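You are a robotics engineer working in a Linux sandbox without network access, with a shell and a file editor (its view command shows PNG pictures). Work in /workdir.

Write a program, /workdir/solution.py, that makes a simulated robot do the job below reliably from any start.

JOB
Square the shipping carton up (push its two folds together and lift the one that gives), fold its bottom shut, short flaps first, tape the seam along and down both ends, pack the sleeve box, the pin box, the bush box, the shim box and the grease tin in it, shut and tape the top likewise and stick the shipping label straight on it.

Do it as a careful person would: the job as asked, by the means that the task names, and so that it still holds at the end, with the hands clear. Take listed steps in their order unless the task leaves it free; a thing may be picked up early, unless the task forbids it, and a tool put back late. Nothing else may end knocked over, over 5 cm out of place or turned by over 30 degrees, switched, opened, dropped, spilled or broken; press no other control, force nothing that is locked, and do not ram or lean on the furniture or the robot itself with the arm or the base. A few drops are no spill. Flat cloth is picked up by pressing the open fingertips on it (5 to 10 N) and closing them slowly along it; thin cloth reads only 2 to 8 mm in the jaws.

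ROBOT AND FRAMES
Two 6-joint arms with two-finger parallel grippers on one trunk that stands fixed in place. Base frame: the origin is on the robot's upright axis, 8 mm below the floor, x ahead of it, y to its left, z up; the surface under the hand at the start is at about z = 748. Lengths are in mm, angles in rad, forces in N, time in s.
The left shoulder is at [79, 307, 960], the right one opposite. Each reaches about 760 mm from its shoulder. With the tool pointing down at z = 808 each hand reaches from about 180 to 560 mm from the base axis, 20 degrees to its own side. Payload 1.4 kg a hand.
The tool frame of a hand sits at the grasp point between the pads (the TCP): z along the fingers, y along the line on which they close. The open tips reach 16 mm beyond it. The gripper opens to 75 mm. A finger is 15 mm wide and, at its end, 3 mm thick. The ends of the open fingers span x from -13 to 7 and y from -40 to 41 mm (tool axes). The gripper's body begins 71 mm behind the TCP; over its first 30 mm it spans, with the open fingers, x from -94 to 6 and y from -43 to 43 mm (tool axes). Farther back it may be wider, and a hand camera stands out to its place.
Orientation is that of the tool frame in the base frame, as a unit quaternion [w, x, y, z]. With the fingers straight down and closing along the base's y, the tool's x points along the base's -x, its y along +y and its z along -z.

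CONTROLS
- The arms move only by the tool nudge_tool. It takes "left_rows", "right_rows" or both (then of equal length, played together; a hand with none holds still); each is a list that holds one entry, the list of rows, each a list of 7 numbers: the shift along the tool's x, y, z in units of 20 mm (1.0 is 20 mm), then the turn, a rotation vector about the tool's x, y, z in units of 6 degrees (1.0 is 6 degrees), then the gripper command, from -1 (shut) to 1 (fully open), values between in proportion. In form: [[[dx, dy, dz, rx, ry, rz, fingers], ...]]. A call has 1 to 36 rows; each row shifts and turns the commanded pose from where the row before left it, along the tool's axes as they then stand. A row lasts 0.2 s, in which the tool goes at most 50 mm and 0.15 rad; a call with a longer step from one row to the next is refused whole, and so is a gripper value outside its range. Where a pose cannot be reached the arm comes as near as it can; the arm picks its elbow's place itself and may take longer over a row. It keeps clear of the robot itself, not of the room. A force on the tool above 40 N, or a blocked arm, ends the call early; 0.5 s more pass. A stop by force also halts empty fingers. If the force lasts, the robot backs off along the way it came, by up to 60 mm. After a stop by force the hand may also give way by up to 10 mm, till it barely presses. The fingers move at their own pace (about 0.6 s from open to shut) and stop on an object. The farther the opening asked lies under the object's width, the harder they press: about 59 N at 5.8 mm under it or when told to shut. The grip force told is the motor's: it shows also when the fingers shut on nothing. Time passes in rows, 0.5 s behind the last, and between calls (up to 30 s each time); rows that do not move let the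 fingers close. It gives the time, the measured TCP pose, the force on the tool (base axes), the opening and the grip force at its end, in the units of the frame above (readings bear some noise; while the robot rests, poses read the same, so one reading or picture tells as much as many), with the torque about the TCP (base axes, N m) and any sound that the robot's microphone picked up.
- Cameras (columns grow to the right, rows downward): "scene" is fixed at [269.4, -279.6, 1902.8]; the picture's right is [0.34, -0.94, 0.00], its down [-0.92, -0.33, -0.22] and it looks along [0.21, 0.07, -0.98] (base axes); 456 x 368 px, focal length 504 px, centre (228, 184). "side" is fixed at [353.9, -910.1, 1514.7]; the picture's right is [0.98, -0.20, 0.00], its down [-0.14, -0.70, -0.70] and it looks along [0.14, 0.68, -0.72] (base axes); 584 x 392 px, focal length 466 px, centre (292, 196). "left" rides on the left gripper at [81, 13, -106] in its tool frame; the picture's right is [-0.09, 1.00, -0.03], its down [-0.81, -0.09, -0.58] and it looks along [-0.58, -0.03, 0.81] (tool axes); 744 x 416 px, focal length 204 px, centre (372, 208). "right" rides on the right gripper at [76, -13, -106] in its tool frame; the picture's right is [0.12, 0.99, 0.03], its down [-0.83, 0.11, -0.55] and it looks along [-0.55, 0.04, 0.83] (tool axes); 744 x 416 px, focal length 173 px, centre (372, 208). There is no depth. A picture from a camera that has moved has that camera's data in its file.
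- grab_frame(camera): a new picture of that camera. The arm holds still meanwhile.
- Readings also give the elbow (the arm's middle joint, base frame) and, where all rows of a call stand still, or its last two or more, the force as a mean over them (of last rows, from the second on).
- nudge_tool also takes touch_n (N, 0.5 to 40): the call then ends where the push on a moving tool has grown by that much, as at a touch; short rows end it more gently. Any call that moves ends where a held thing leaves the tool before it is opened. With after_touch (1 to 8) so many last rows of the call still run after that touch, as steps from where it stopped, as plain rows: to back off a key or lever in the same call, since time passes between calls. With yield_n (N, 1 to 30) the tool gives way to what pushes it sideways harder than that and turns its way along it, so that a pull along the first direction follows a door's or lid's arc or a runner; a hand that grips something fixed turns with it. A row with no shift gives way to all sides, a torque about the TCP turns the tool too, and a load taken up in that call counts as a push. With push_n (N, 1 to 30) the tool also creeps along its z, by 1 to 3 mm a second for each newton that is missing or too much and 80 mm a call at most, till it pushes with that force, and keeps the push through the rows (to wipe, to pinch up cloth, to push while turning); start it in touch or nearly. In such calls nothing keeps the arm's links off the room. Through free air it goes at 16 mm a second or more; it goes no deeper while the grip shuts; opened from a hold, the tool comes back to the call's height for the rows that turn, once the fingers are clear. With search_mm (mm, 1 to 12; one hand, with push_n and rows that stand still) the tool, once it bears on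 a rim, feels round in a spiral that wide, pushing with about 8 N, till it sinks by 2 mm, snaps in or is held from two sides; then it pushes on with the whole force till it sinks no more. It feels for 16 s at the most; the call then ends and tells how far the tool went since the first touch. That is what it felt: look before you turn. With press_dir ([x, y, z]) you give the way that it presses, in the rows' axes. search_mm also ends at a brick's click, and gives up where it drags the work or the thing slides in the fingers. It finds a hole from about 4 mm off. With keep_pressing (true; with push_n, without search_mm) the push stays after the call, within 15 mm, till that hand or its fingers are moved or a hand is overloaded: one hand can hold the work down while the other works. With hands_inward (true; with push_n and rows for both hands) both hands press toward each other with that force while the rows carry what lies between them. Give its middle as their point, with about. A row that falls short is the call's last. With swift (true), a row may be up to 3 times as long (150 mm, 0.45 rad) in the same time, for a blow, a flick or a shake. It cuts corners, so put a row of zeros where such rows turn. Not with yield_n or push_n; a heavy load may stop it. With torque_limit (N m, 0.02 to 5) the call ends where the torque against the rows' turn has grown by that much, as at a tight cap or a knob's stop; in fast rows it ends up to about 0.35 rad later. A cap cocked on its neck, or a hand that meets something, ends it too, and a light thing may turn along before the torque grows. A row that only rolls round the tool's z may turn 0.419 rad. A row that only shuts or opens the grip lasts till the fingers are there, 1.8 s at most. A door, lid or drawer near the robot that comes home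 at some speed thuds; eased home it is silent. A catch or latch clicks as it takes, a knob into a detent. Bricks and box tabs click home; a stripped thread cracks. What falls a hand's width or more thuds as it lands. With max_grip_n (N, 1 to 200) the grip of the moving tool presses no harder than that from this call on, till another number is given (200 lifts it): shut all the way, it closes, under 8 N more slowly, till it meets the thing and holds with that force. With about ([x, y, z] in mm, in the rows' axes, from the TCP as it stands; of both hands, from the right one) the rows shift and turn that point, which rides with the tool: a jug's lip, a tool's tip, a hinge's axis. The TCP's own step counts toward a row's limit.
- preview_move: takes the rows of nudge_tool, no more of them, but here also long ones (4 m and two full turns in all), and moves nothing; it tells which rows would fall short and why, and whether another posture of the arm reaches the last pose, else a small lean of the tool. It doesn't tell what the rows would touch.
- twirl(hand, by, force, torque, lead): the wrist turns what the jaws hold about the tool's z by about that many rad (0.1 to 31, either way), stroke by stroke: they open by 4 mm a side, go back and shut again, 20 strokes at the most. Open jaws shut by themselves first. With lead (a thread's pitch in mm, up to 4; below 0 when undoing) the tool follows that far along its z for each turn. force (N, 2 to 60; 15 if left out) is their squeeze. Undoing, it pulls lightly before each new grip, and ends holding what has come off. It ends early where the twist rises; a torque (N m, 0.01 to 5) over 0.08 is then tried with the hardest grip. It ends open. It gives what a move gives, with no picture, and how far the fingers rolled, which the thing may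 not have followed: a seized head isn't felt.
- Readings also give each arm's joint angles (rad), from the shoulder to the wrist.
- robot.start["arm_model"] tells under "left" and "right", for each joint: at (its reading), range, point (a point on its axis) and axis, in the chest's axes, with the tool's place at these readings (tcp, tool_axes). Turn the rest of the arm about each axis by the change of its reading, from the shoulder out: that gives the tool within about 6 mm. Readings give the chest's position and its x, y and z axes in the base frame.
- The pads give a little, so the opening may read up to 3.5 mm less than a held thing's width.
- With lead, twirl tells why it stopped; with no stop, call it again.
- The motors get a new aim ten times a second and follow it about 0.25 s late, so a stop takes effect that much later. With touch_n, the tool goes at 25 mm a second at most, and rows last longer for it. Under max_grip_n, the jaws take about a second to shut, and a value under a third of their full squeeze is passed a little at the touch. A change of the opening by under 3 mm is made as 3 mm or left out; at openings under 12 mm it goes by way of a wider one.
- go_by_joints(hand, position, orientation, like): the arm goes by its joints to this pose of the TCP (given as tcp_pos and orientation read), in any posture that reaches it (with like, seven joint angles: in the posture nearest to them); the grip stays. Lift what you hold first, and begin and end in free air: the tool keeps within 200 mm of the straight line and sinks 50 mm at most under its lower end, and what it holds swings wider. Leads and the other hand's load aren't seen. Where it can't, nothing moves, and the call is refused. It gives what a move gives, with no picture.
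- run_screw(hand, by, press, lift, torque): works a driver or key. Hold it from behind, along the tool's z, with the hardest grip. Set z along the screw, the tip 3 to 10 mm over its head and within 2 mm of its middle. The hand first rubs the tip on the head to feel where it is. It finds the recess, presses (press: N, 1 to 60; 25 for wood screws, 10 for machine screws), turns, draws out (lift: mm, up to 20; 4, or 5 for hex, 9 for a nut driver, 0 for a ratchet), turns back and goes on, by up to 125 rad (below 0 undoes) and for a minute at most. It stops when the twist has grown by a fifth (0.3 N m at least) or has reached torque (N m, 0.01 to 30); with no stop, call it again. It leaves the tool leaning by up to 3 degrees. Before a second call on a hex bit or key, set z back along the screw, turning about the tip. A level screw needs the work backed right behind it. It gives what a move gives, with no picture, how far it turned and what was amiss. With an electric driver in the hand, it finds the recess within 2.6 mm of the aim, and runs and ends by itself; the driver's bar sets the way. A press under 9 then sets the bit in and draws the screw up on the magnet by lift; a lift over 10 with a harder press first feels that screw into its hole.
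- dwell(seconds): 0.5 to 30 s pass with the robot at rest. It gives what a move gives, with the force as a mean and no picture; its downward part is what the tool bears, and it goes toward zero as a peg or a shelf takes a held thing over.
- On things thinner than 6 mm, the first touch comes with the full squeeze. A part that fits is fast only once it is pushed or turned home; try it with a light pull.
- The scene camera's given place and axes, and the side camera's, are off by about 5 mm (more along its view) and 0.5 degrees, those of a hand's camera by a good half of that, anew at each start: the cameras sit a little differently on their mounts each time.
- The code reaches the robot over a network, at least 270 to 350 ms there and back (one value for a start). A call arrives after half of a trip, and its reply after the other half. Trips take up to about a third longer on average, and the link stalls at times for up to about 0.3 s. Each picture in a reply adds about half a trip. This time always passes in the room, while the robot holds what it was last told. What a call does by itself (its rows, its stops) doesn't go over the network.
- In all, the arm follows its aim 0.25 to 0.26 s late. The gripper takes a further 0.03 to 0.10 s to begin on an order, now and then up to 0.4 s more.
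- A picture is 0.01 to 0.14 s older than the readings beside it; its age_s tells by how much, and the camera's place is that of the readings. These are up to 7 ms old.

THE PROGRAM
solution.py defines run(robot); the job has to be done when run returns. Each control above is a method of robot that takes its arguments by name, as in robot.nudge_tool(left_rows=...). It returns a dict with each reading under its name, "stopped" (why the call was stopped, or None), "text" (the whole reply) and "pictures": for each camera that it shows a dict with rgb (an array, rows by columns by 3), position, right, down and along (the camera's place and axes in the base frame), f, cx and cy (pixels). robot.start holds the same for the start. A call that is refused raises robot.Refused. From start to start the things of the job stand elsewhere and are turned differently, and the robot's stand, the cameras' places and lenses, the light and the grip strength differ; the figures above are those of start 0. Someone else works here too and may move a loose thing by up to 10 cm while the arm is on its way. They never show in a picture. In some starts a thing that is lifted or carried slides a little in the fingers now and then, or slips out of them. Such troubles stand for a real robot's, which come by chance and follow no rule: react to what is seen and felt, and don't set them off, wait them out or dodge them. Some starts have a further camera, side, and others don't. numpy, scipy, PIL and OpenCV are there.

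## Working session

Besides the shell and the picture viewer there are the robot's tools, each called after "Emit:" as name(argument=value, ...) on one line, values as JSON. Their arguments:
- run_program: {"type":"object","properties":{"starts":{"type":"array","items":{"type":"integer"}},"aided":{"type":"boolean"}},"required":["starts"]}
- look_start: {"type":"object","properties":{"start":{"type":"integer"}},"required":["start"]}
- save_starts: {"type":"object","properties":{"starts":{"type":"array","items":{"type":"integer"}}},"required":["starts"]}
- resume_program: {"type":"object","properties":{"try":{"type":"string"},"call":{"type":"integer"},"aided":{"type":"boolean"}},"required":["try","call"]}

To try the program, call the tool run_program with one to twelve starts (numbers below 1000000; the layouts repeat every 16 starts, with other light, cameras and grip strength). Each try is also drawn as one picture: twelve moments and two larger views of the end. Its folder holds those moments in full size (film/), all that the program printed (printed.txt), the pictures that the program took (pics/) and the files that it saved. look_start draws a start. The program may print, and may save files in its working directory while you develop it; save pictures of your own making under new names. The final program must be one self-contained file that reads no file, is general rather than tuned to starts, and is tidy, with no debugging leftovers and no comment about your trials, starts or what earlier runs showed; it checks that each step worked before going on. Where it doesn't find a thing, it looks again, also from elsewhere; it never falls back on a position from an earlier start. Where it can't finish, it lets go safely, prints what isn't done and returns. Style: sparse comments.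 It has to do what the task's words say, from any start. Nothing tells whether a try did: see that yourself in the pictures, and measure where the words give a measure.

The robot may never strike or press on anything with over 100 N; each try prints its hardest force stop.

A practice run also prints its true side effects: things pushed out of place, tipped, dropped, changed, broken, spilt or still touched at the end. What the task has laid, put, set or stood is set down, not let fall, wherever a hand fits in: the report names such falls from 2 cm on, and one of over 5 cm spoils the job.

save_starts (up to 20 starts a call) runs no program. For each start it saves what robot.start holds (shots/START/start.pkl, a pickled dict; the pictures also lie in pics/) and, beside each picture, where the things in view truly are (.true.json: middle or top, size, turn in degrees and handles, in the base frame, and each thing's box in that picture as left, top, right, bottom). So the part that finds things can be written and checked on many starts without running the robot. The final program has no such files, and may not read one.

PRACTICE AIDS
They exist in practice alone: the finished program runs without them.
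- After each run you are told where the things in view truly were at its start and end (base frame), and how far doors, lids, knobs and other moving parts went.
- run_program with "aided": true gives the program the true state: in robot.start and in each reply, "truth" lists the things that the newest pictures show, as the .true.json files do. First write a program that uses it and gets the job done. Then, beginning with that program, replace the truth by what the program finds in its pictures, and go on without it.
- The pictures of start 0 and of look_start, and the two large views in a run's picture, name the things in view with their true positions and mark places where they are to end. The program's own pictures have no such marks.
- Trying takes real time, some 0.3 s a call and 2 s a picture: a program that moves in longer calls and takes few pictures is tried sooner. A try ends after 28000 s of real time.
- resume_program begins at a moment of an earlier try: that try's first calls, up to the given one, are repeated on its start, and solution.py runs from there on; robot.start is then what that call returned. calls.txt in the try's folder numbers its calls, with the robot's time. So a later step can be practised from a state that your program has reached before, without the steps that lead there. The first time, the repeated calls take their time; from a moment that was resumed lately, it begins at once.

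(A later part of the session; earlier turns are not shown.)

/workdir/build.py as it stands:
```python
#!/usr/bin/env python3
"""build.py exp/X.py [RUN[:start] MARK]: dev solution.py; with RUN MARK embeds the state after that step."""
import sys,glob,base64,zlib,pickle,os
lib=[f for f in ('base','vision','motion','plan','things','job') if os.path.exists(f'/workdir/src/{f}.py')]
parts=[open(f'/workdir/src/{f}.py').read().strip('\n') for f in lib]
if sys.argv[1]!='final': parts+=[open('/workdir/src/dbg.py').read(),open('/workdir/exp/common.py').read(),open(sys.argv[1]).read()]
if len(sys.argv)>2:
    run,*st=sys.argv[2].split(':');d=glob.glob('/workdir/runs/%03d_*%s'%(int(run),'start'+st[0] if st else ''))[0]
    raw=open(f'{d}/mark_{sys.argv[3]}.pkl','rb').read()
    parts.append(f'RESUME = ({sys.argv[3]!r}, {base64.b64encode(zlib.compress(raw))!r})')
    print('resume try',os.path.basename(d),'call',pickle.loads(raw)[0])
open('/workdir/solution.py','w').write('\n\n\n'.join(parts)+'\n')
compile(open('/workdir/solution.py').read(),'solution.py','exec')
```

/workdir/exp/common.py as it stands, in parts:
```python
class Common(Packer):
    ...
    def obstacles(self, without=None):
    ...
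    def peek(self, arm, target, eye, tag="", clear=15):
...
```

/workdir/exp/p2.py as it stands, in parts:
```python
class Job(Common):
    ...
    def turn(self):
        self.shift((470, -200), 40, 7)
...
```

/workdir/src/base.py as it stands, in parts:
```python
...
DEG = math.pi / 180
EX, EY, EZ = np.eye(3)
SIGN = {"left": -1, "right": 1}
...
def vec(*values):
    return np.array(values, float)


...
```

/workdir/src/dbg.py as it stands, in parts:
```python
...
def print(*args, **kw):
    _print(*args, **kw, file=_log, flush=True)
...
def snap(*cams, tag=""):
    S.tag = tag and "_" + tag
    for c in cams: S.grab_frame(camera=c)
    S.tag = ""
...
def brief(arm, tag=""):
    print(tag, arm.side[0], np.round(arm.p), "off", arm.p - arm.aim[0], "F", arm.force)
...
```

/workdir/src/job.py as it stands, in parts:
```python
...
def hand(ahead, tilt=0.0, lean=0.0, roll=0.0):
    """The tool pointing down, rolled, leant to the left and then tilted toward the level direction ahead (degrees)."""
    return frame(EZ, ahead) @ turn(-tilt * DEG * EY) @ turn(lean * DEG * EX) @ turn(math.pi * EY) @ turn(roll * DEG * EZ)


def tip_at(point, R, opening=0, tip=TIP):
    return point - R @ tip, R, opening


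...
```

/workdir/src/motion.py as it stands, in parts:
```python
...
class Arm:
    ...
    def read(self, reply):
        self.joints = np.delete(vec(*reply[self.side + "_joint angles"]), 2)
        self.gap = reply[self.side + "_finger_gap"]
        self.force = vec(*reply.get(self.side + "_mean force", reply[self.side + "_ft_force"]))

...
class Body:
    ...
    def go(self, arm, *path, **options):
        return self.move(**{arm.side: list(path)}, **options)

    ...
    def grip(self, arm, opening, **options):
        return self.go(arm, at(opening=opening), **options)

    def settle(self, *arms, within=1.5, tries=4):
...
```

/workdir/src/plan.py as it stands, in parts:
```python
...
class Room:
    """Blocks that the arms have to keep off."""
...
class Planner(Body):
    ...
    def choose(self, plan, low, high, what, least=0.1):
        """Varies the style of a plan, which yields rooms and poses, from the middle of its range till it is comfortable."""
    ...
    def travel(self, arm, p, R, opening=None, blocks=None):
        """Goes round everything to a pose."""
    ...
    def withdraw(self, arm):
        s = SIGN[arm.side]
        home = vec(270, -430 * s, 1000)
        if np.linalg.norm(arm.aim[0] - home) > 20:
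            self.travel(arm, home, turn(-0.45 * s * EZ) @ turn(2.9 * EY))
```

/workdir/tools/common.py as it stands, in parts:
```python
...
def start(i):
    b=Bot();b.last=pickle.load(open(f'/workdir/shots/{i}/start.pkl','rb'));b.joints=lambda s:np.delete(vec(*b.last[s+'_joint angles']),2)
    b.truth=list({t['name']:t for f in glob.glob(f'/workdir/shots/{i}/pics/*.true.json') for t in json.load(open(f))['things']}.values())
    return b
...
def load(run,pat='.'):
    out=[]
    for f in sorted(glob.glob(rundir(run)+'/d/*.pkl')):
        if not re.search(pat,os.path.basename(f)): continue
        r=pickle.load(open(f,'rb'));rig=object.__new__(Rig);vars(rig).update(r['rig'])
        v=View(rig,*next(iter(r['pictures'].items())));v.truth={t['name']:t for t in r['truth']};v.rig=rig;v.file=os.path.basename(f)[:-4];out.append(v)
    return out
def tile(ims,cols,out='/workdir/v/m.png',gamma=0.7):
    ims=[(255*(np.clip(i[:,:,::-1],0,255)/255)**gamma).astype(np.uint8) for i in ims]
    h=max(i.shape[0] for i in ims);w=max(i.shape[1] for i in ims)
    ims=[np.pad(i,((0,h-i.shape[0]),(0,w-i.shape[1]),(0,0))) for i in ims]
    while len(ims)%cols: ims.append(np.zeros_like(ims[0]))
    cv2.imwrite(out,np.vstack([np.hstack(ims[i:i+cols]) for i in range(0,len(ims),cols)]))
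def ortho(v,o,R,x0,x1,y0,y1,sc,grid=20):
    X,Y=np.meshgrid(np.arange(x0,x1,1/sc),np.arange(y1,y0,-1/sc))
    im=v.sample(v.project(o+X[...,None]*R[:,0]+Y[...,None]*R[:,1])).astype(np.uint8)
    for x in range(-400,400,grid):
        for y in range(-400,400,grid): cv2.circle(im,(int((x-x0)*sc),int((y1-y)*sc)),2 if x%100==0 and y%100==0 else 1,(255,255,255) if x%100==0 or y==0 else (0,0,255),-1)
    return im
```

```bash
cd /workdir && sed -n 270,480p src/job.py; cat exp/g2.py exp/p1.py exp/p2.py exp/p3.py
```

```text
            self.go(self.right, at(push=NO_PUSH), *away, speed=70)
            note("away", ang("ltf", "rtf", "ftf", "ktf"))
            touch("right")
        else:
            touch("left", "right")
        self.bend(poses, {"left": aid or 0, "right": 0}, goal, force)
        self.robot.dwell(seconds=4)
        back = np.linspace(goal, 0.6 * goal - 15, 6)
        self.move(**{side: [poses(side, a, 0, force * max(0, 1 - k / 3)) for k, a in enumerate(back)]
                     + [poses(side, back[-1], 25)] for side in SIGN}, speed=50)
        carton.flaps[carton.upper, numbers] = 0.59 * goal * DEG
        self.left.idle = self.right.idle = True

    def hold_down(self, number, angle, helper):
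        """Lays the right fingers along both short flaps, clear of a long flap at this angle; gives the way out."""
        carton, right = self.carton, self.right
        ajar, others = self.obstacles(), self.obstacles(without=carton)
        carton.flaps[carton.upper, 1::2] = 88 * DEG
        flaps = carton.flaps.copy()
        flaps[carton.upper] = np.roll([angle, 150, -7, 150], number) * DEG
        room = Room(others + list(carton.bodies(flaps=flaps)))

        def pose(up, along, across, tilt, heading):
            R = turn(-tilt * DEG * carton.seam) @ turn(heading * DEG * EZ) @ hand(carton.seam, -40)
            return tip_at(carton.p + along * carton.seam + across * carton.ahead + (44 + up) * EZ, R)

        def plan(*style):
            for up in (-10, 30, 70):
                yield room, {"right": pose(up, *style)}
            yield Room(others), {"right": pose(0, *style), "left": helper}

        style = self.choose(plan, (-62, -35, -15, -20), (-52, 10, 25, 20), "hold the short flaps down", -0.2)
        self.travel(right, *pose(70, *style), blocks=ajar)
        self.settle(right, within=2.5)
        self.go(right, (*pose(0, *style), -5 * EZ), speed=40, rest=1)
        note("bar", right.p - right.aim[0], ang("ltf", "rtf", "ftf", "ktf"))
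        return [pose(70, *style)]

    def take(self, arm, thing, hold, opening):
        self.travel(arm, *thing.held(hold, opening, 50))
        self.go(arm, thing.held(hold, opening, 24), speed=60, rest=1)
        self.settle(arm, within=2)
        self.go(arm, thing.held(hold, opening), speed=50, rest=1)
        note("down", arm.p - arm.aim[0], arm.force)
        self.settle(arm, within=2)
        self.grip(arm, 0, max_grip_n=thing.grip)
        p, R = arm.aim
        arm.load, arm.burden = thing, (thing.weight, (thing.bodies().mean((0, 1)) - p) @ R)
        arm.carried = placed(thing.balls, -hold[0] @ hold[1], hold[1].T)
        self.go(arm, at(p + 25 * EZ), speed=50, rest=1)
        note("took", arm.gap, arm.p - arm.aim[0])

    def put(self, arm, goal, hold, opening):
        self.go(arm, goal.held(hold, 0, 10), speed=60, rest=1)
        self.settle(arm, within=2)
        self.go(arm, goal.held(hold, 0, -2), speed=20)
        arm.load.p, arm.load.R = goal.p, goal.R
        arm.unload()
        self.go(arm, at(), rest=1)
        note("put", arm.p - arm.aim[0], arm.force)
        self.grip(arm, opening, max_grip_n=200)
        self.go(arm, goal.held(hold, opening, 40), speed=60)

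    def carry(self, item, wish):
        """Moves the item to a free spot on the table for which the wish, a plan with one heading, is comfortable."""
        room = Room(self.obstacles(without=item))
        others = Room(self.obstacles(without=item)[1:])

        def spot(x, y, yaw):
            return item.moved(vec(x, y, item.p[2]), turn(yaw * DEG * EZ))

        def plan(tilt, heading, x, y, yaw, then):
            hold, goal = item.hold(tilt, heading), spot(x, y, yaw)
            yield (self.inland(goal.bodies()[0]) - 5) / 20
            yield (others.distance(placed(item.balls, goal.p, goal.R)) - 5) / 15
            for place in (item, goal):
                for up in (0, 50):
                    yield room, {arm.side: place.held(hold, item.wide, up)}
            yield from wish(goal, then)

        for arm in (self.left, self.right):
            self.withdraw(self.partner(arm))
            try:
                style = self.choose(plan, (-20, -180, 220, -150, -180, -180), (48, 180, 560, 520, 180, 180),
                                    f"move the {item.name}", 0.2)
                break
            except NoRoom:
                if arm is self.right:
                    raise
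        hold, goal = item.hold(*style[:2]), spot(*style[2:5])
        self.take(arm, item, hold, item.wide)
        self.travel(arm, *goal.held(hold, 0, 45))
        self.put(arm, goal, hold, item.wide)

    def stow(self, item, along, height):
        """Sets the item on the carton's middle line."""
        carton, right = self.carton, self.right
        room = Room(self.obstacles(without=item))
        goal = item.moved(vec(*carton.p[:2], self.rig.table + height) + along * carton.seam, frame(EZ, carton.seam))

        def way_in(tilt, flip, sway, opening):
            hold = item.hold(tilt, 180 * (flip > 0))
            return [shifted(goal.held(hold, opening, up), sway * min(1, up / 50) * carton.seam)
                    for up in (190 - height, 100, 70, 40, 0)]

        def entry(*style):
            yield (LENGTH / 2 - abs(along + style[2]) - item.size[0] / 2 - 3) / 8
            for pose in way_in(*style, item.size[1] + 8):
                yield room, {"right": pose}

        def pick(place, heading):
            for up in (0, 50):
                yield room, {"right": place.held(item.hold(tilt, heading), item.wide, up)}

        self.withdraw(self.left)
        tilt, flip, sway = self.choose(entry, (-20, -1, -12), (35, 1, 12), f"pack the {item.name}", -0.2)
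        for attempt in range(3):
            self.locate(item)
            try:
                heading, = self.choose(lambda heading: pick(item, heading), [-180], [180], f"take the {item.name}", 0.2)
                break
            except NoRoom:
                self.carry(item, pick)
                self.withdraw(self.left)
        self.take(right, item, item.hold(tilt, heading), item.wide)
        path = way_in(tilt, flip, sway, 0)
        self.travel(right, *path[0])
        self.settle(right, within=2.5)
        self.go(right, *path[1:4], speed=70)
        note(right.p - right.aim[0])
        self.put(right, goal, item.hold(tilt, 180 * (flip > 0)), item.size[1] + 8)
        self.go(right, *way_in(tilt, flip, sway, item.size[1] + 8)[2::-1], speed=100)
        right.idle = True

    def tape(self):
        """Rolls the gun up the right end, along the seam and down the left end, while the left hand holds the carton."""
        carton, left, right = self.carton, self.left, self.right
        pull, far, top = -carton.seam, carton.ahead, carton.p + 50 * EZ
        ajar = self.obstacles()
        carton.flaps[carton.upper] = 90 * DEG
        room = Room(self.obstacles())
        right.edge = (ROLLER - HANDLE) @ WORK[1], EZ @ WORK[1]
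        error = np.zeros(3)

        def roller(along, up, lean, push=NO_PUSH):
            return *roller_at(top + error + along * pull + up * EZ, pull, lean, WORK), push

        def straddle(up, along, heading, tilt, opening=50):
            return tip_at(top + along * pull + up * EZ, hand(turn(heading * DEG * EZ) @ -pull, tilt), opening, TIP + 5 * EX)

        def steady(up, along, across, heading, tilt, roll):
            R = hand(turn(heading * DEG * EZ) @ -pull, tilt, 0, roll)
            return tip_at(top + along * pull + across * far + up * EZ, R, 0, TIP + 5 * EX)

        def plan(*style):
            for spot in ((128, -60, 55), (128, 0, 55), (95, 14, 45), (190, -60, 25)):
                yield room, {"right": roller(*spot), "left": steady(3, *style[3:])}
            for spot in ((-150, -60, -3), (-45, 14, 10), (-128, 0, -3)):
                yield room, {"right": roller(*spot), "left": straddle(3, *style[:3])}

        def tell(tag):
            r = right.tip - top
            note(tag, vec(r @ pull, r[2], r @ far), ang(), [l for l in self.last["text"].split("\n") if "heard" in l])

        def roll(along, up, lean, push):
            self.go(right, roller(along, up, lean, push), speed=30, spin=0.2, rest=1)
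            tell((along, up))
            miss = top + along * pull + up * EZ - right.tip
            if abs(miss @ unit(push)) > 16:
                raise Failure("the roller has left the carton")
            error[:] += 0.6 * (miss - (miss @ unit(push)) * unit(push))

        style = self.choose(plan, (15, -20, 35, -40, 30, -70, 35, -40), (65, 20, 62, 50, 50, 0, 68, 40), "tape the seam")
        self.travel(left, *straddle(62, *style[:3], 70), blocks=ajar)
        self.settle(left)
        self.go(left, straddle(36, *style[:3], 70), (*straddle(0, *style[:3]), -16 * EZ), speed=25, rest=1)
        self.travel(right, *roller(-150, -60, -3)[:3])
        self.go(right, roller(-132, -60, -3), speed=30)
        self.settle(right)
        self.go(right, roller(-126, -60, -3), at(push=5 * pull), speed=20, rest=2)
        tell("on")
        roll(-126, -10, -3, 5 * pull)
        self.go(right, roller(-126, 0, -3, 4 * pull), roller(-122, 20, 0, 2 * pull), roller(-80, 20, 5), speed=25, rest=1)
        self.settle(right, within=3)
        tell("over")
        self.go(right, roller(-80, 12, 5), at(push=-6 * EZ), speed=20, rest=1)
        tell("top")
        error += (right.tip - top - error - 10 * EZ) * EZ
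        roll(-80, 12, 5, -6 * EZ)
        roll(-45, 12, 10, -6 * EZ)
        self.go(left, at(push=NO_PUSH), shifted(straddle(30, *style[:3]), 20 * pull))
        self.travel(left, *shifted(steady(40, *style[3:]), 40 * far))
        for along, lean in ((0, 22), (50, 38), (88, 52)):
            roll(along, 12, lean, -6 * EZ)
        self.go(left, steady(15, *style[3:]), steady(0, *style[3:]), at(push=-22 * EZ), speed=40)
        for along, force in ((105, 5), (112, 4), (119, 3), (126, 2)):
            self.go(right, roller(along, 12, 55, -force * EZ), speed=20, spin=0.2, rest=1)
            tell(along)
        error *= 0
        self.go(right, roller(134, -12, 55), speed=25, rest=1)
        self.settle(right, within=3)
        tell("off")
        self.go(right, roller(126, -12, 55), speed=25)
        roll(126, -12, 55, -5 * pull)
        roll(126, -40, 55, -5 * pull)
        roll(126, -66, 55, -5 * pull)
        self.go(right, roller(135, -66, 45), roller(170, -60, 20), roller(240, -60, 10), speed=60, spin=0.3, rest=1)
        tell("cut")
        self.go(left, at(push=NO_PUSH), steady(40, *style[3:]))
        right.edge = FINGER_EDGE
WORK = gun_hold(20, 180)
class Job(Common):
    def stand(self):
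        u = self.carton.R[:, 0]
        self.withdraw(self.left); self.tip_up(self.right, vec(440, -150, 0), wrap(-82 * DEG - math.atan2(u[1], u[0])))
    def shorts(self):
        self.crease(self.carton.seam, 148, 3.8, 14, (-10, 15, 60) * 2, (40, 32, 120) * 2)
    def longs(self):
        self.crease(np.cross(EZ, self.carton.seam), 90, 5.0, 45, (-30, 40, 70, 16, 40, 50), (-16, 65, 130, 30, 65, 110))
        self.watch(shift=15, flaps=np.array([[.2], [0]]))
    def park(self):
        right = self.right
        gun = self.gun = self.true_gun()
        right.carried = np.ones((1, 4)); room = Room(self.obstacles()); right.carried = np.zeros((0, 4))
        first = gun_hold(30, 0)
        def spot(x, y, yaw):
            R = turn(yaw * DEG * EZ)
            return vec(x, y, gun.p[2] + HANDLE[2]) - R @ HANDLE, R
        def plan(*style):
            p, R = spot(*style)
            for hold in (first, WORK):
                for up in (0, 60): yield room, {"right": (p + R @ hold[0] + up * EZ, R @ hold[1], 60)}
        p, R = spot(*self.choose(plan, (400, -540, -140), (480, -480, -90), "park the gun"))
        self.take(right, gun, first, 60)
        self.go(right, at(p + R @ first[0] + 25 * EZ, R @ first[1]), spin=0.4)
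        self.put(right, gun, first, p, R, 60)
        g = self.true_gun(); print(g.p - p, turn_of(g.R @ R.T) / DEG)
    def pick(self):
        self.take(self.right, self.gun, WORK, 60); print(gunstate())
        self.go(self.right, at(self.right.aim[0] + 60 * EZ))
    def seam_point(self, along, up):
        return self.carton.p - along * self.carton.seam + (50 + up) * EZ
    def ready(self):
        left, right, carton = self.left, self.right, self.carton
        ahead = np.cross(EZ, carton.seam)
        R = hand(ahead, 0, -50, 90)
        self.travel(left, *tip_at(self.seam_point(10, 60), R, 66))
        self.settle(left)
        self.go(left, (*tip_at(self.seam_point(10, 36), R, 66), NO_PUSH), (*tip_at(self.seam_point(10, 2), R, 50), -14 * EZ), speed=25, rest=2)
        brief(left, ang("fbf", "kbf"))
        carton.flaps[carton.upper] = 90 * DEG
        self.travel(right, *roller_at(self.seam_point(-114 - 12 - 25, -35), -carton.seam, 0, WORK)); self.settle(right)
        brief(right, gunstate()); snap("left", "right", "scene")
STEPS = ["stand", "shorts", "longs", "park", "pick", "ready"]
class Job(Common):
    def one(self, n, side, layer):
        it = self.items[n]
        along = side * (it.size[0] / 2 + (self.items["grease tin"].size[0] / 2 + 6 if layer else 4))
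        self.stow(it, along, 7.4 + layer * self.items["pin box"].size[2])
        snap("right"); t = S.truth[n]; note(n, vec(*t["centre"]) - it.p - it.size[2] / 2 * EZ, t["yaw"], t.get("tilt"), ang("ltf", "rtf"))
    def first(self):
        self.items = {n: Item(n, S.truth[n]["size"], vec(*S.truth[n]["centre"][:2], self.rig.table), S.truth[n]["yaw"] * DEG) for n in ("sleeve box", "pin box", "bush box", "shim box", "grease tin")}
        self.one("sleeve box", -1, 0)
    def second(self): self.one("pin box", 1, 0)
    def third(self): self.one("grease tin", 0, 1)
    def rest(self): self.one("bush box", -1, 1); self.one("shim box", 1, 1)
STEPS = ["stand", "first", "second", "third", "rest"]
class Job(Common):
    def shorts(self):
        self.watch(); self.crease(self.carton.seam, 102, 3.8, 14, (-10, 15, 60) * 2, (40, 32, 120) * 2); note(ang("ltf", "rtf"))
    def longs(self):
        self.crease(-self.carton.ahead, 90, 5.0, 45, (16, 40, 50, -30, 40, 70), (30, 65, 130, -16, 65, 130), 38)
        self.watch(shift=15, flaps=[[0], [.2]]); note(ang("ltf", "rtf", "ftf", "ktf"))
    def turn(self):
        self.shift((470, -200), 40, 7)
STEPS = ["rest", "shorts", "longs", "turn"]
class Job(Common):
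    def pick(self):
        self.gun = self.true_gun()
        for it in self.items.values(): it.p = 0 * EZ
        self.take(self.right, self.gun, WORK, 60)
        self.go(self.right, at(self.right.aim[0] + 60 * EZ))
    def back(self):
        gun, right = self.gun, self.right
        self.go(right, at(right.aim[0] + 60 * EZ))
        self.travel(right, *gun.held(WORK, 0, 50))
        self.put(right, gun, WORK, 60); print(gunstate(), gun.p)
    def inspect(self):
        c = self.carton; u = c.seam; v = np.cross(EZ, u)
        self.peek(self.left, c.p - 114 * u + 40 * EZ, c.p - 215 * u + 130 * EZ)
        self.peek(self.right, c.p + 114 * u + 40 * EZ, c.p + 200 * u + 130 * EZ - 50 * v)
        l = vec(*S.truth["shipping label"]["centre"])
        for d in ((-140, 0, 100), (-110, 130, 30)):
            self.peek(self.left, l - 40 * EX, l + d)
STEPS = ["turn", "pick", "tape", "back", "inspect"]
```

```bash
cd /workdir && ls runs/076_start6/d | tail; ./mont.py 076 '06(2[4-9]|3)' 1 1.6; cat mont.py; cat tools/common.py; cat tools/off.py; cat shots/6/*scene*.true.json 2>/dev/null | python3 -c "
import json,sys
for t in json.load(sys.stdin):
    if 'label' in t['name']: print(t)" ; ls shots/6
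```

```text
0619_left.pkl
0621_right.pkl
0623_left.pkl
0625_left.pkl
/workdir/runs/076_start6 1
#!/usr/bin/env python3
"""mont.py RUN pattern [cols] [scale] [x0 y0 x1 y1]: montage of saved pictures -> v/m.png"""
import sys,glob,pickle,cv2,numpy as np,os,re
run=sys.argv[1]
os.system('rm -f '+os.environ.get('OUT','/workdir/v/m.png'))
run=sorted(glob.glob('/workdir/runs/*'),key=lambda s:int(os.path.basename(s).split('_')[0]))[-1] if run=='last' else glob.glob('/workdir/runs/%03d_*%s'%(int(run.split(':')[0]),'start'+run.split(':')[1] if ':' in run else ''))[0]
fs=[f for f in sorted(glob.glob(run+'/d/*.pkl')) if re.search(sys.argv[2],os.path.basename(f))]
cols=int(sys.argv[3]) if len(sys.argv)>3 else 2
sc=float(sys.argv[4]) if len(sys.argv)>4 else 1
ims=[]
for f in fs:
    r=pickle.load(open(f,'rb'));cam,p=next(iter(r['pictures'].items()));im=p['rgb']
    if len(sys.argv)>5:
        x0,y0,x1,y1=map(int,sys.argv[5:9]);im=im[y0:y1,x0:x1]
    if cam in('left','right') and os.environ.get('FLIP','1')=='1': im=im[::-1,::-1]
    im=cv2.resize(np.ascontiguousarray(im[:,:,::-1]),None,fx=sc,fy=sc,interpolation=cv2.INTER_CUBIC if sc>1 else cv2.INTER_AREA)
    g=float(os.environ.get('GAMMA',1))
    if g!=1: im=(255*(im/255)**g).astype(np.uint8)
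    cv2.putText(im,os.path.basename(f)[:-4],(3,12),0,0.45,(0,255,255),1)
    ims.append(im)
h=max(i.shape[0] for i in ims);w=max(i.shape[1] for i in ims)
ims=[np.pad(i,((0,h-i.shape[0]),(0,w-i.shape[1]),(0,0))) for i in ims]
while len(ims)%cols: ims.append(np.zeros_like(ims[0]))
cv2.imwrite(os.environ.get('OUT','/workdir/v/m.png'),np.vstack([np.hstack(ims[i:i+cols]) for i in range(0,len(ims),cols)]))
print(run,len(fs))
exec(open('/workdir/src/base.py').read());exec(open('/workdir/src/motion.py').read());exec(open('/workdir/src/vision.py').read());exec(open('/workdir/src/plan.py').read())
import glob,pickle,sys,json,time,os
np.set_printoptions(precision=1,suppress=True,linewidth=200)
exec('T=3.7\n'+'def frame_of'+open('/workdir/tools/fit0.py').read().split('def frame_of')[1].split('if __name__')[0])
note=print
class Bot: pass
def start(i):
    b=Bot();b.last=pickle.load(open(f'/workdir/shots/{i}/start.pkl','rb'));b.joints=lambda s:np.delete(vec(*b.last[s+'_joint angles']),2)
    b.truth=list({t['name']:t for f in glob.glob(f'/workdir/shots/{i}/pics/*.true.json') for t in json.load(open(f))['things']}.values())
    return b
def overlay(views,bodies,out='/workdir/v/m.png',cols=2,sc=1):
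    ims=[]
    for v in views:
        o=cv2.resize(np.clip(v.rgb[:,:,::-1],0,255).astype(np.uint8),None,fx=sc,fy=sc)
        m=outline(v,bodies)
        for x in v.project(between(np.vstack(bodies),m)): cv2.circle(o,tuple(np.round((x+.5)*sc-.5).astype(int)),1,(255,0,0),-1)
        ims.append(o)
    h=max(i.shape[0] for i in ims);w=max(i.shape[1] for i in ims)
    ims=[np.pad(i,((0,h-i.shape[0]),(0,w-i.shape[1]),(0,0))) for i in ims]
    while len(ims)%cols: ims.append(np.zeros_like(ims[0]))
    cv2.imwrite(out,np.vstack([np.hstack(ims[i:i+cols]) for i in range(0,len(ims),cols)]))
import re
for _f in ('things',):
    if os.path.exists(f'/workdir/src/{_f}.py'): exec(open(f'/workdir/src/{_f}.py').read())
def rundir(run):
    run=str(run)
    return sorted(glob.glob('/workdir/runs/*'),key=lambda s:int(os.path.basename(s).split('_')[0]))[-1] if run=='last' else glob.glob('/workdir/runs/%03d_*%s'%(int(run.split(':')[0]),'start'+run.split(':')[1] if ':' in run else ''))[0]
def load(run,pat='.'):
    out=[]
    for f in sorted(glob.glob(rundir(run)+'/d/*.pkl')):
        if not re.search(pat,os.path.basename(f)): continue
        r=pickle.load(open(f,'rb'));rig=object.__new__(Rig);vars(rig).update(r['rig'])
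        v=View(rig,*next(iter(r['pictures'].items())));v.truth={t['name']:t for t in r['truth']};v.rig=rig;v.file=os.path.basename(f)[:-4];out.append(v)
    return out
def tile(ims,cols,out='/workdir/v/m.png',gamma=0.7):
    ims=[(255*(np.clip(i[:,:,::-1],0,255)/255)**gamma).astype(np.uint8) for i in ims]
    h=max(i.shape[0] for i in ims);w=max(i.shape[1] for i in ims)
    ims=[np.pad(i,((0,h-i.shape[0]),(0,w-i.shape[1]),(0,0))) for i in ims]
    while len(ims)%cols: ims.append(np.zeros_like(ims[0]))
    cv2.imwrite(out,np.vstack([np.hstack(ims[i:i+cols]) for i in range(0,len(ims),cols)]))
def ortho(v,o,R,x0,x1,y0,y1,sc,grid=20):
    X,Y=np.meshgrid(np.arange(x0,x1,1/sc),np.arange(y1,y0,-1/sc))
    im=v.sample(v.project(o+X[...,None]*R[:,0]+Y[...,None]*R[:,1])).astype(np.uint8)
    for x in range(-400,400,grid):
        for y in range(-400,400,grid): cv2.circle(im,(int((x-x0)*sc),int((y1-y)*sc)),2 if x%100==0 and y%100==0 else 1,(255,255,255) if x%100==0 or y==0 else (0,0,255),-1)
    return im
exec(open('/workdir/tools/common.py').read());exec(open('/workdir/src/job.py').read())
exec('def explain'+open('/workdir/src/dbg.py').read().split('def explain')[1])
class Off(Packer):
    def obstacles(self,carton=True): return [block(vec(160,-900,self.rig.table-40),900*EX,1800*EY,40*EZ)]+(list(self.carton.bodies()) if carton else [])
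class R0: start=pickle.load(open('/workdir/shots/6/start.pkl','rb'))
J=Off(R0)
for side,arm in J.arms.items():
    s=SIGN[side];arm.wanted=J.rig.posture(side,vec(200,-560*s,1000),turn(-1*s*EZ)@turn(2.9*EY))
def search(plan,low,high,n=1500,seed=0,cap=3):
    low,high=vec(*low),vec(*high);rng=np.random.default_rng(seed)
    def rate(st,floor):
        w=cap
        for room,poses in plan(*st):
            w=min(w,J.comfort(room,poses,floor))
            if w<=floor:break
        return w
    best=(low+high)/2;val=rate(best,-1e9)
    for k in range(n):
        st=rng.uniform(low,high) if k<n//4 else np.clip(best+(high-low)*rng.normal(0,rng.choice([.02,.06,.2]),len(low)),low,high)
        r=rate(st,val)
        if r>val:best,val=st,r
        if val>=cap:break
    return best,val
pics
start.pklTraceback (most recent call last):
  File "<string>", line 3, in <module>
    for t in json.load(sys.stdin):
             ~~~~~~~~~^^^^^^^^^^^
    return loads(fp.read(),
        cls=cls, object_hook=object_hook,
        parse_float=parse_float, parse_int=parse_int,
        parse_constant=parse_constant, object_pairs_hook=object_pairs_hook, **kw)
    return _default_decoder.decode(s)
           ~~~~~~~~~~~~~~~~~~~~~~~^^^
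    obj, end = self.raw_decode(s, idx=_w(s, 0).end())
               ~~~~~~~~~~~~~~~^^^^^^^^^^^^^^^^^^^^^^^
    raise JSONDecodeError("Expecting value", s, err.value) from None
json.decoder.JSONDecodeError: Expecting value: line 1 column 1 (char 0)
```

View /workdir/v/m.png

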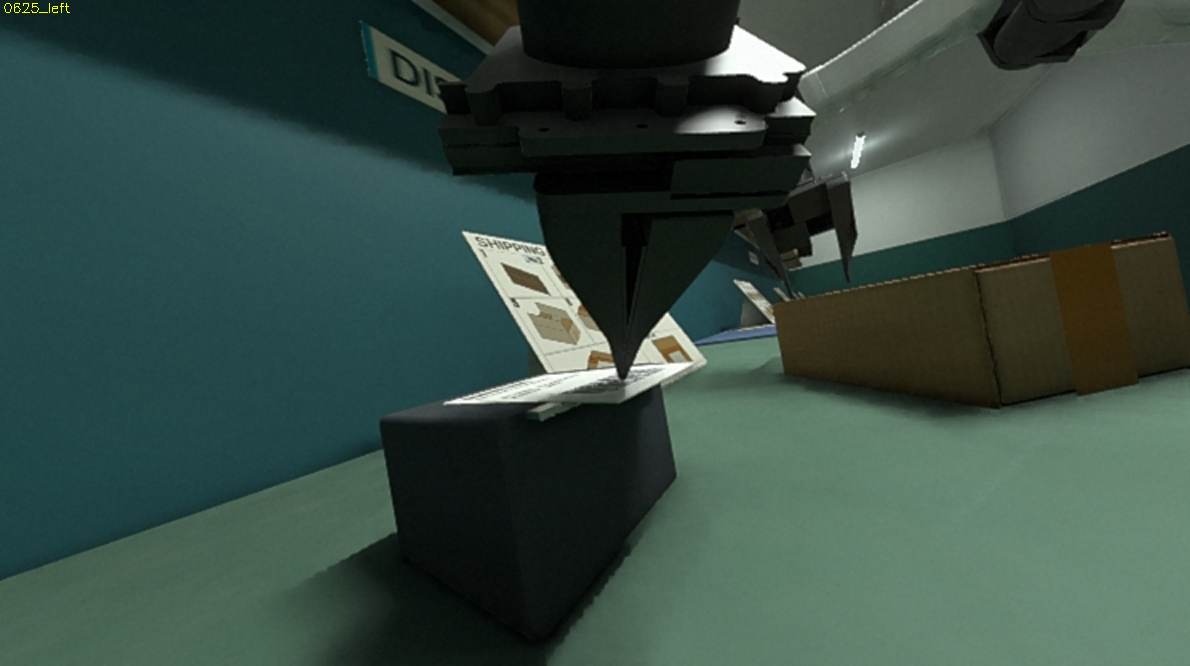

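```bash
cd /workdir && cat > /tmp/a.py <<'E'
exec(open('/workdir/tools/common.py').read())
vs=load(76,'062[35]')
for v in vs:
    for n,t in v.truth.items():
        if 'label' in n: print(t)
b=start(6)
for t in b.truth: print({k:v for k,v in t.items() if k!='box'}) if 'carton' not in t['name'] else 0
t=[t for t in b.truth if t['name']=='shipping label'][0]
o=vec(*t['centre']);R=turn(t['yaw']*DEG*EZ)
tile([ortho(vs[0],o,R,-90,90,-90,110,3),cv2.resize(vs[0].rgb[::-1,::-1],None,fx=1.4,fy=1.4)],2)
E
python3 /tmp/a.py
```

```text
{'name': 'shipping label', 'centre': [667.0, 138.0, 823.0], 'size': [76.0, 114.0, 0.0], 'yaw': -92.0, 'tilt': 0, 'foot_top_z': [822.0, 824.0]}
{'name': 'label feeder', 'centre': [693.0, 137.0, 785.0], 'size': [120.0, 118.0, 75.0], 'yaw': -92.0, 'tilt': 0, 'foot_top_z': [748.0, 823.0]}
{'name': 'shipping label', 'centre': [667.0, 138.0, 823.0], 'size': [76.0, 114.0, 0.0], 'yaw': -92.0, 'tilt': 0, 'foot_top_z': [822.0, 824.0]}
{'name': 'label feeder', 'centre': [693.0, 137.0, 785.0], 'size': [120.0, 118.0, 75.0], 'yaw': -92.0, 'tilt': 0, 'foot_top_z': [748.0, 823.0]}
{'name': 'sleeve box', 'centre': [406.0, 142.0, 762.0], 'size': [87.0, 53.0, 28.0], 'yaw': -83.0, 'tilt': 0, 'foot_top_z': [748.0, 776.0]}
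{'name': 'pin box', 'centre': [507.0, 183.0, 762.0], 'size': [87.0, 44.0, 28.0], 'yaw': 64.0, 'tilt': 0, 'foot_top_z': [748.0, 776.0]}
{'name': 'bush box', 'centre': [390.0, 277.0, 764.0], 'size': [67.0, 53.0, 32.0], 'yaw': 160.0, 'tilt': 0, 'foot_top_z': [748.0, 780.0]}
{'name': 'shim box', 'centre': [563.0, 117.0, 761.0], 'size': [61.0, 44.0, 26.0], 'yaw': 174.0, 'tilt': 0, 'foot_top_z': [748.0, 774.0]}
{'name': 'grease tin', 'centre': [547.0, 291.0, 763.0], 'size': [52.0, 52.0, 31.0], 'yaw': 33.0, 'tilt': 0, 'foot_top_z': [748.0, 779.0]}
{'name': 'shipping label', 'centre': [667.0, 138.0, 823.0], 'size': [76.0, 114.0, 0.0], 'yaw': -92.0, 'tilt': 0, 'foot_top_z': [822.0, 824.0]}
```

View /workdir/v/m.png

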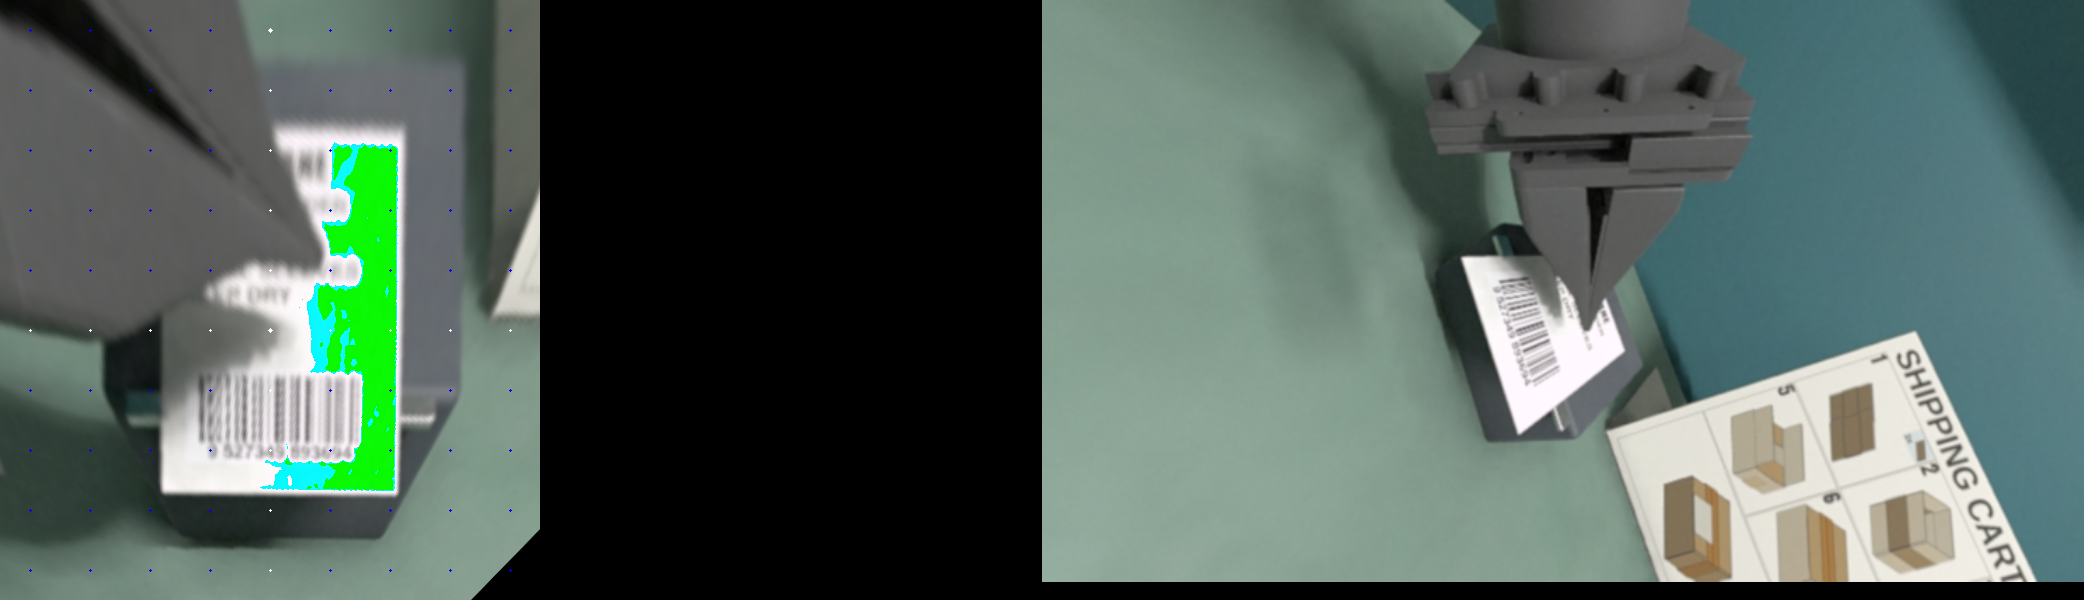

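```bash
cd /workdir && cat > /tmp/a.py <<'E'
exec(open('/workdir/tools/common.py').read())
# find hand views closest to leaflet
best=[]
for f in glob.glob('/workdir/runs/0[0-2]*/d/*.pkl'):
    try: r=pickle.load(open(f,'rb'))
    except: continue
    cam,p=next(iter(r['pictures'].items()))
    if cam not in SIGN: continue
    im=p['rgb'].astype(float)
    w=((im.min(2)>150)).mean()
    best.append((w,f))
best.sort(reverse=True);print(best[:6])
ims=[]
for w,f in best[:2]:
    r=pickle.load(open(f,'rb'));cam,p=next(iter(r['pictures'].items()))
    ims.append(cv2.resize(p['rgb'][::-1,::-1].astype(np.float32),None,fx=1.3,fy=1.3,interpolation=cv2.INTER_CUBIC))
tile(ims,2,gamma=1)
E
python3 /tmp/a.py; ls pics v | head -30
```

```text
[(np.float64(0.20607811207609594), '/workdir/runs/005_start1/d/011_left_head.pkl'), (np.float64(0.19565498345740281), '/workdir/runs/012_start13/d/002_left.pkl'), (np.float64(0.18349358974358973), '/workdir/runs/020_start7/d/0035_right.pkl'), (np.float64(0.17051799007444168), '/workdir/runs/011_start6/d/006_left.pkl'), (np.float64(0.1696068548387097), '/workdir/runs/011_start6/d/004_left.pkl'), (np.float64(0.16879587985938793), '/workdir/runs/011_start6/d/002_left.pkl')]
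pics:

v:
all_scene.png
all_side.png
cal.pkl
cal2.pkl
m.png
m2.png
s0_left.png
s0_right.png
s0_scene.png
s0_side.png
```

View /workdir/v/m.png

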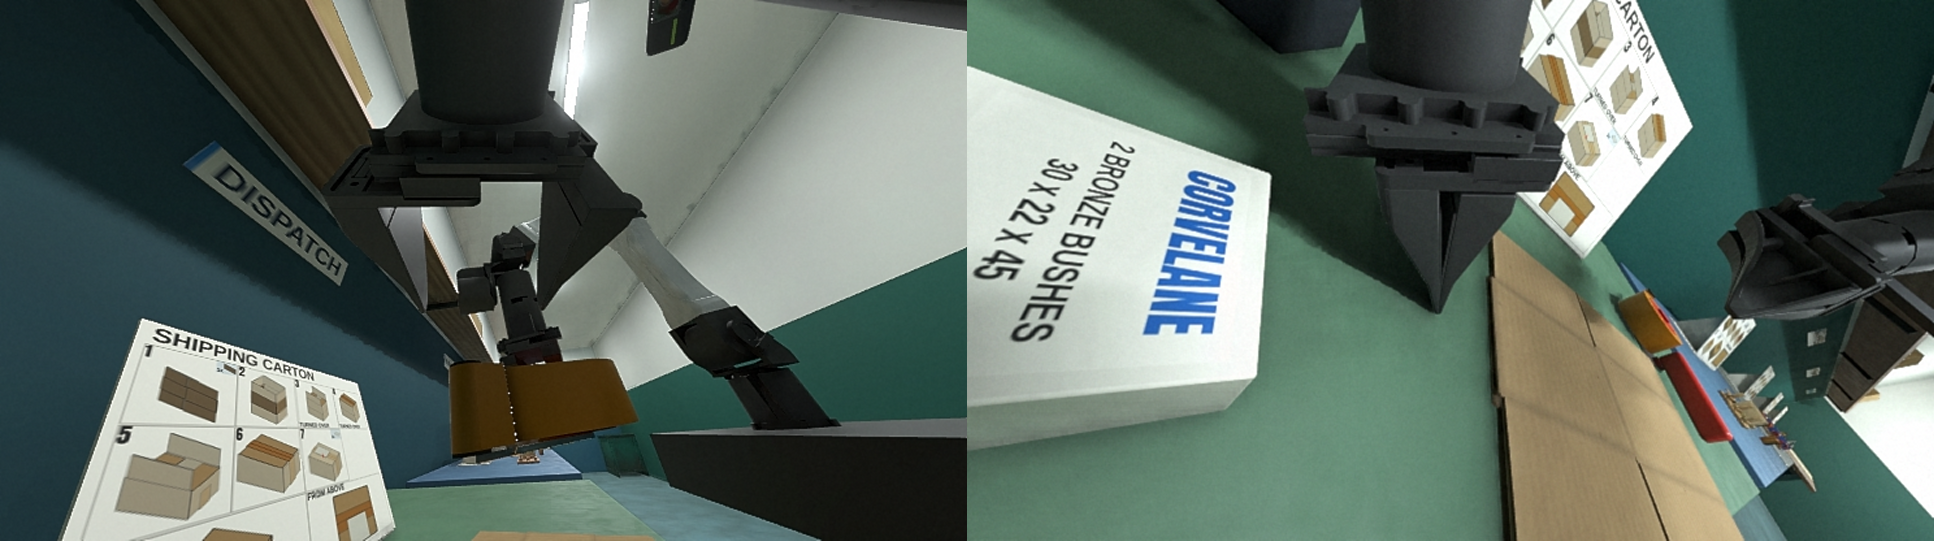

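```bash
cd /workdir && ls runs/076_start6 runs/076_start6/film; python3 -c "
from PIL import Image
import glob
for f in glob.glob('/workdir/runs/076_start6/*.png'): print(f, Image.open(f).size)"
```

```text
runs/076_start6:
calls.txt
d
film
film.png
log.txt
mark_back.pkl
mark_inspect.pkl
mark_pick.pkl
mark_tape.pkl
pics
printed.txt
solution.py
text.txt

runs/076_start6/film:
00_1111s.png
01_1111s.png
02_1173s.png
03_1173s.png
04_1237s.png
05_1237s.png
06_1275s.png
07_1275s.png
08_1344s.png
09_1344s.png
10_1412s.png
11_1412s.png
/workdir/runs/076_start6/film.png (1280, 1000)
```

View /workdir/runs/076_start6/film.png

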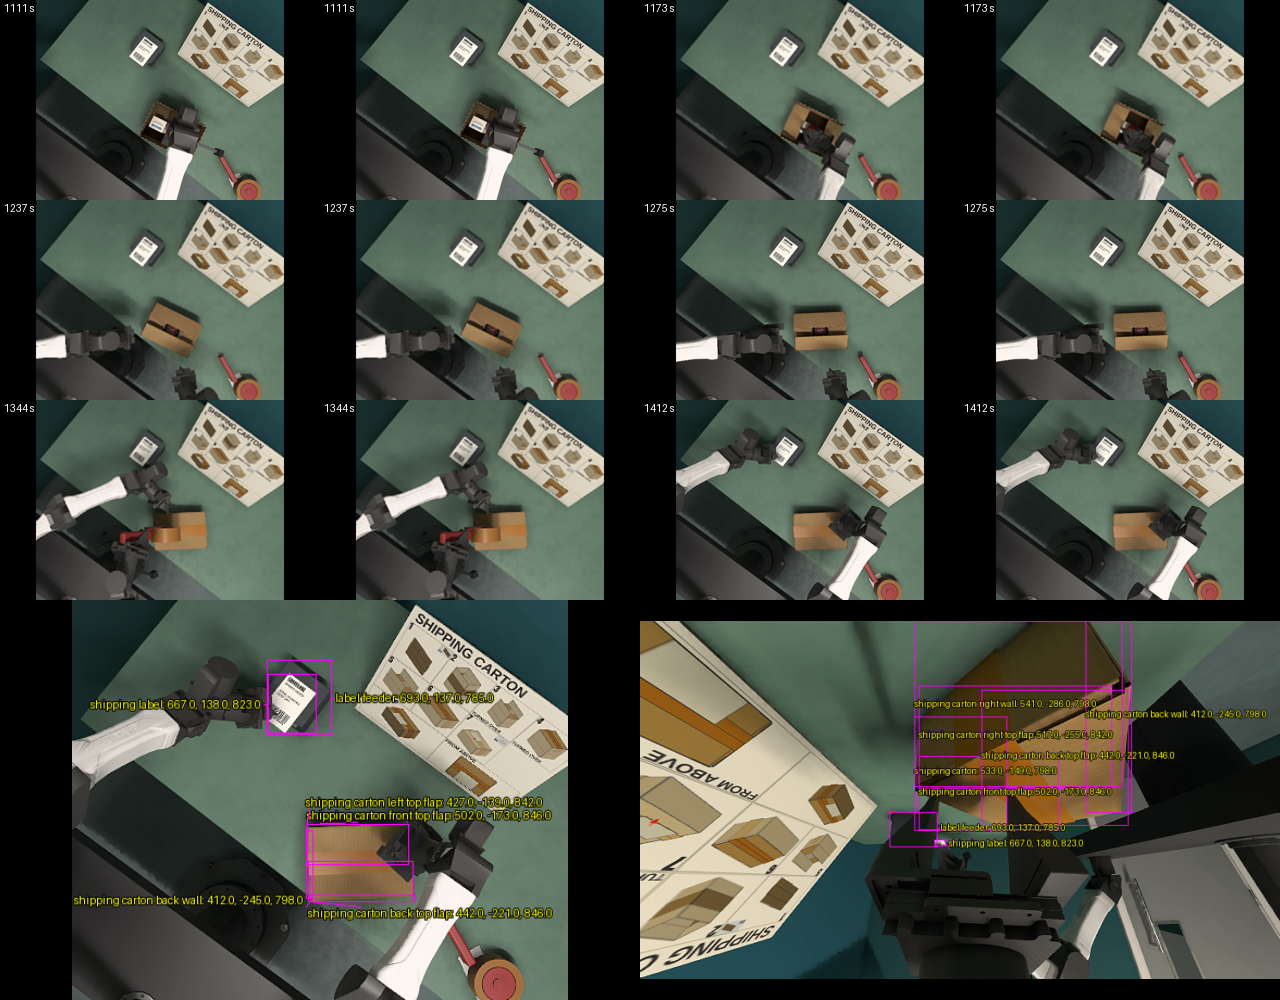

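```bash
cd /workdir && cat > exp/l1.py <<'E'
class Job(Common):
    def leaflet(self):
        self.withdraw(self.left)
        self.peek(self.right, vec(760, -140, 800), vec(640, -150, 900))
    def peel(self):
        left, right, carton = self.left, self.right, self.carton
        t = S.truth["shipping label"]; c = vec(*t["centre"]); R = turn(t["yaw"] * DEG * EZ); v = R[:, 1]
        self.withdraw(right)
        S.truth.pop("shipping label")
        room = Room(self.obstacles())
        def pinch(c, v, back, opening, tilt, heading, roll):
            R = hand(turn(heading * DEG * EZ) @ v, tilt, 0, 90 * np.sign(roll))
            return tip_at(c - (42 + back) * v, R, opening)
        goal = carton.p + 52 * EZ - 35 * carton.ahead
        def plan(*style):
            yield room, {"left": pinch(c, v, 30, 30, *style)}
            yield room, {"left": pinch(c, v, 0, 30, *style)}
            yield room, {"left": pinch(goal + 3 * EZ, carton.seam, 0, 0, 60, *style[1:])}
        self.style = style = self.choose(plan, (70, -20, -1), (90, 20, 1.1), "label")
        self.travel(left, *pinch(c, v, 35, 30, *style)); self.settle(left)
        self.peek(right, c - 57 * v, c - 130 * v + 130 * R[:, 0] + 30 * EZ, clear=25)
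        self.go(left, pinch(c, v, 0, 30, *style), speed=40, rest=1); self.settle(left); brief(left)
        snap("right", "left")
        self.grip(left, 0); print(left.gap, S.fresh.get("shipping label"))
        for up, back in ((15, 0), (35, 5), (60, 30), (70, 130)):
            self.go(left, pinch(c + up * EZ, v, back, 0, *style), speed=40, rest=1); snap("right"); brief(left, S.fresh.get("shipping label"))
        snap("left")
        self.travel(left, *pinch(goal + 110 * EZ, carton.seam, 0, 0, 70, *style[1:])); self.settle(left)
        snap("left", "scene"); print(S.fresh.get("shipping label"), left.tip)
        self.peek(right, goal + 40 * EZ, goal - 150 * carton.ahead + 60 * carton.seam + 110 * EZ, clear=25)
STEPS = ["back", "leaflet", "peel"]
E
./build.py exp/l1.py 76 back
```

```text
resume try 076_start6 call 617
```

Emit:
resume_program(try="076_start6", call=617, aided=true)

```text
start 6: the program ran to its end; ended at 1438 s after 25 calls; force stops 0; side effects: order label is still touched; picture: runs/077_start6/film.png
truly, at the start (base frame, mm): shipping carton middle [510.0, -92.0, 750.0], turned -80.0 degrees; sleeve box middle [406.0, 142.0, 762.0], turned -83.0 degrees; shipping carton inside top [469.0, -99.0, 826.0], turned -80.0 degrees; pin box middle [507.0, 183.0, 762.0], turned 64.0 degrees; bush box middle [390.0, 277.0, 764.0], turned 160.0 degrees; shim box middle [563.0, 117.0, 761.0], turned 174.0 degrees; grease tin middle [547.0, 291.0, 763.0], turned 33.0 degrees; shipping label middle [667.0, 138.0, 823.0], turned -92.0 degrees; shipping carton left bottom flap middle [423.0, -72.0, 756.0], turned to 0.0 degrees (shut 90.0, open 0.0); shipping carton front bottom flap middle [426.0, -107.0, 750.0], turned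 to 0.0 degrees (shut 90.0, open 0.0); shipping carton left wall middle [504.0, -57.0, 756.0], turned to 2.0 degrees (shut 90.0, open 0.0); shipping carton back bottom flap middle [453.0, -255.0, 759.0], turned to 0.0 degrees (shut 90.0, open 0.0); shipping carton right bottom flap middle [463.0, -289.0, 752.0], turned to -0.0 degrees (shut 90.0, open 0.0); shipping carton back wall middle [538.0, -239.0, 759.0], turned to 178.0 degrees (shut 90.0, open 0.0); shipping carton left top flap middle [585.0, -42.0, 756.0], turned to 0.0 degrees (shut 90.0, open 0.0); shipping carton front top flap middle [595.0, -76.0, 750.0], turned to 0.0 degrees (shut 90.0, open 0.0)
truly, at the end (base frame, mm): shipping carton middle [533.0, -149.0, 798.0], turned -52.0 degrees; shipping label middle [445.0, -214.0, 934.0], turned -142.0 degrees; shipping carton left top flap middle [427.0, -139.0, 842.0], turned to 90.0 degrees (shut 90.0, open 0.0); shipping carton back top flap middle [442.0, -221.0, 846.0], turned to 90.2 degrees (shut 90.0, open 0.0); shipping carton right top flap middle [517.0, -255.0, 842.0], turned to 90.0 degrees (shut 90.0, open 0.0); shipping carton front top flap middle [502.0, -173.0, 846.0], turned to 90.3 degrees (shut 90.0, open 0.0); shipping carton left wall middle [404.0, -109.0, 798.0], turned to 89.4 degrees (shut 90.0, open 0.0); shipping carton back wall middle [412.0, -245.0, 798.0], turned to 90.6 degrees (shut 90.0, open 0.0); shipping carton right wall middle [541.0, -286.0, 798.0], turned to 89.4 degrees (shut 90.0, open 0.0); red tape gun middle [438.0, -566.0, 777.0], turned -115.0 degrees; leaflet middle [855.0, -199.0, 881.0], turned -92.0 degrees
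truly, parts that move: shipping carton left bottom flap turns from 90 (shut) to 0 (open) degrees: 0 at the start, 0 to 0 on the way, 0 at the end; shipping carton front bottom flap turns from 90 (shut) to 0 (open) degrees: 0 at the start, 0 to 0 on the way, 0 at the end; shipping carton left wall turns from 90 (shut) to 0 (open) degrees: 2 at the start, 2 to 89.4 on the way, 89.4 at the end; shipping carton back bottom flap turns from 90 (shut) to 0 (open) degrees: 0 at the start, 0 to 90 on the way, 90 at the end; shipping carton right bottom flap turns from 90 (shut) to 0 (open) degrees: -0 at the start, -0 to -0 on the way, -0 at the end; shipping carton back wall turns from 90 (shut) to 0 (open) degrees: 178 at the start, 90.6 to 178 on the way, 90.6 at the end; shipping carton left top flap turns from 90 (shut) to 0 (open) degrees: 0 at the start, 0 to 90 on the way, 90 at the end; shipping carton front top flap turns from 90 (shut) to 0 (open) degrees: 0 at the start, 0 to 90.3 on the way, 90.3 at the end
```

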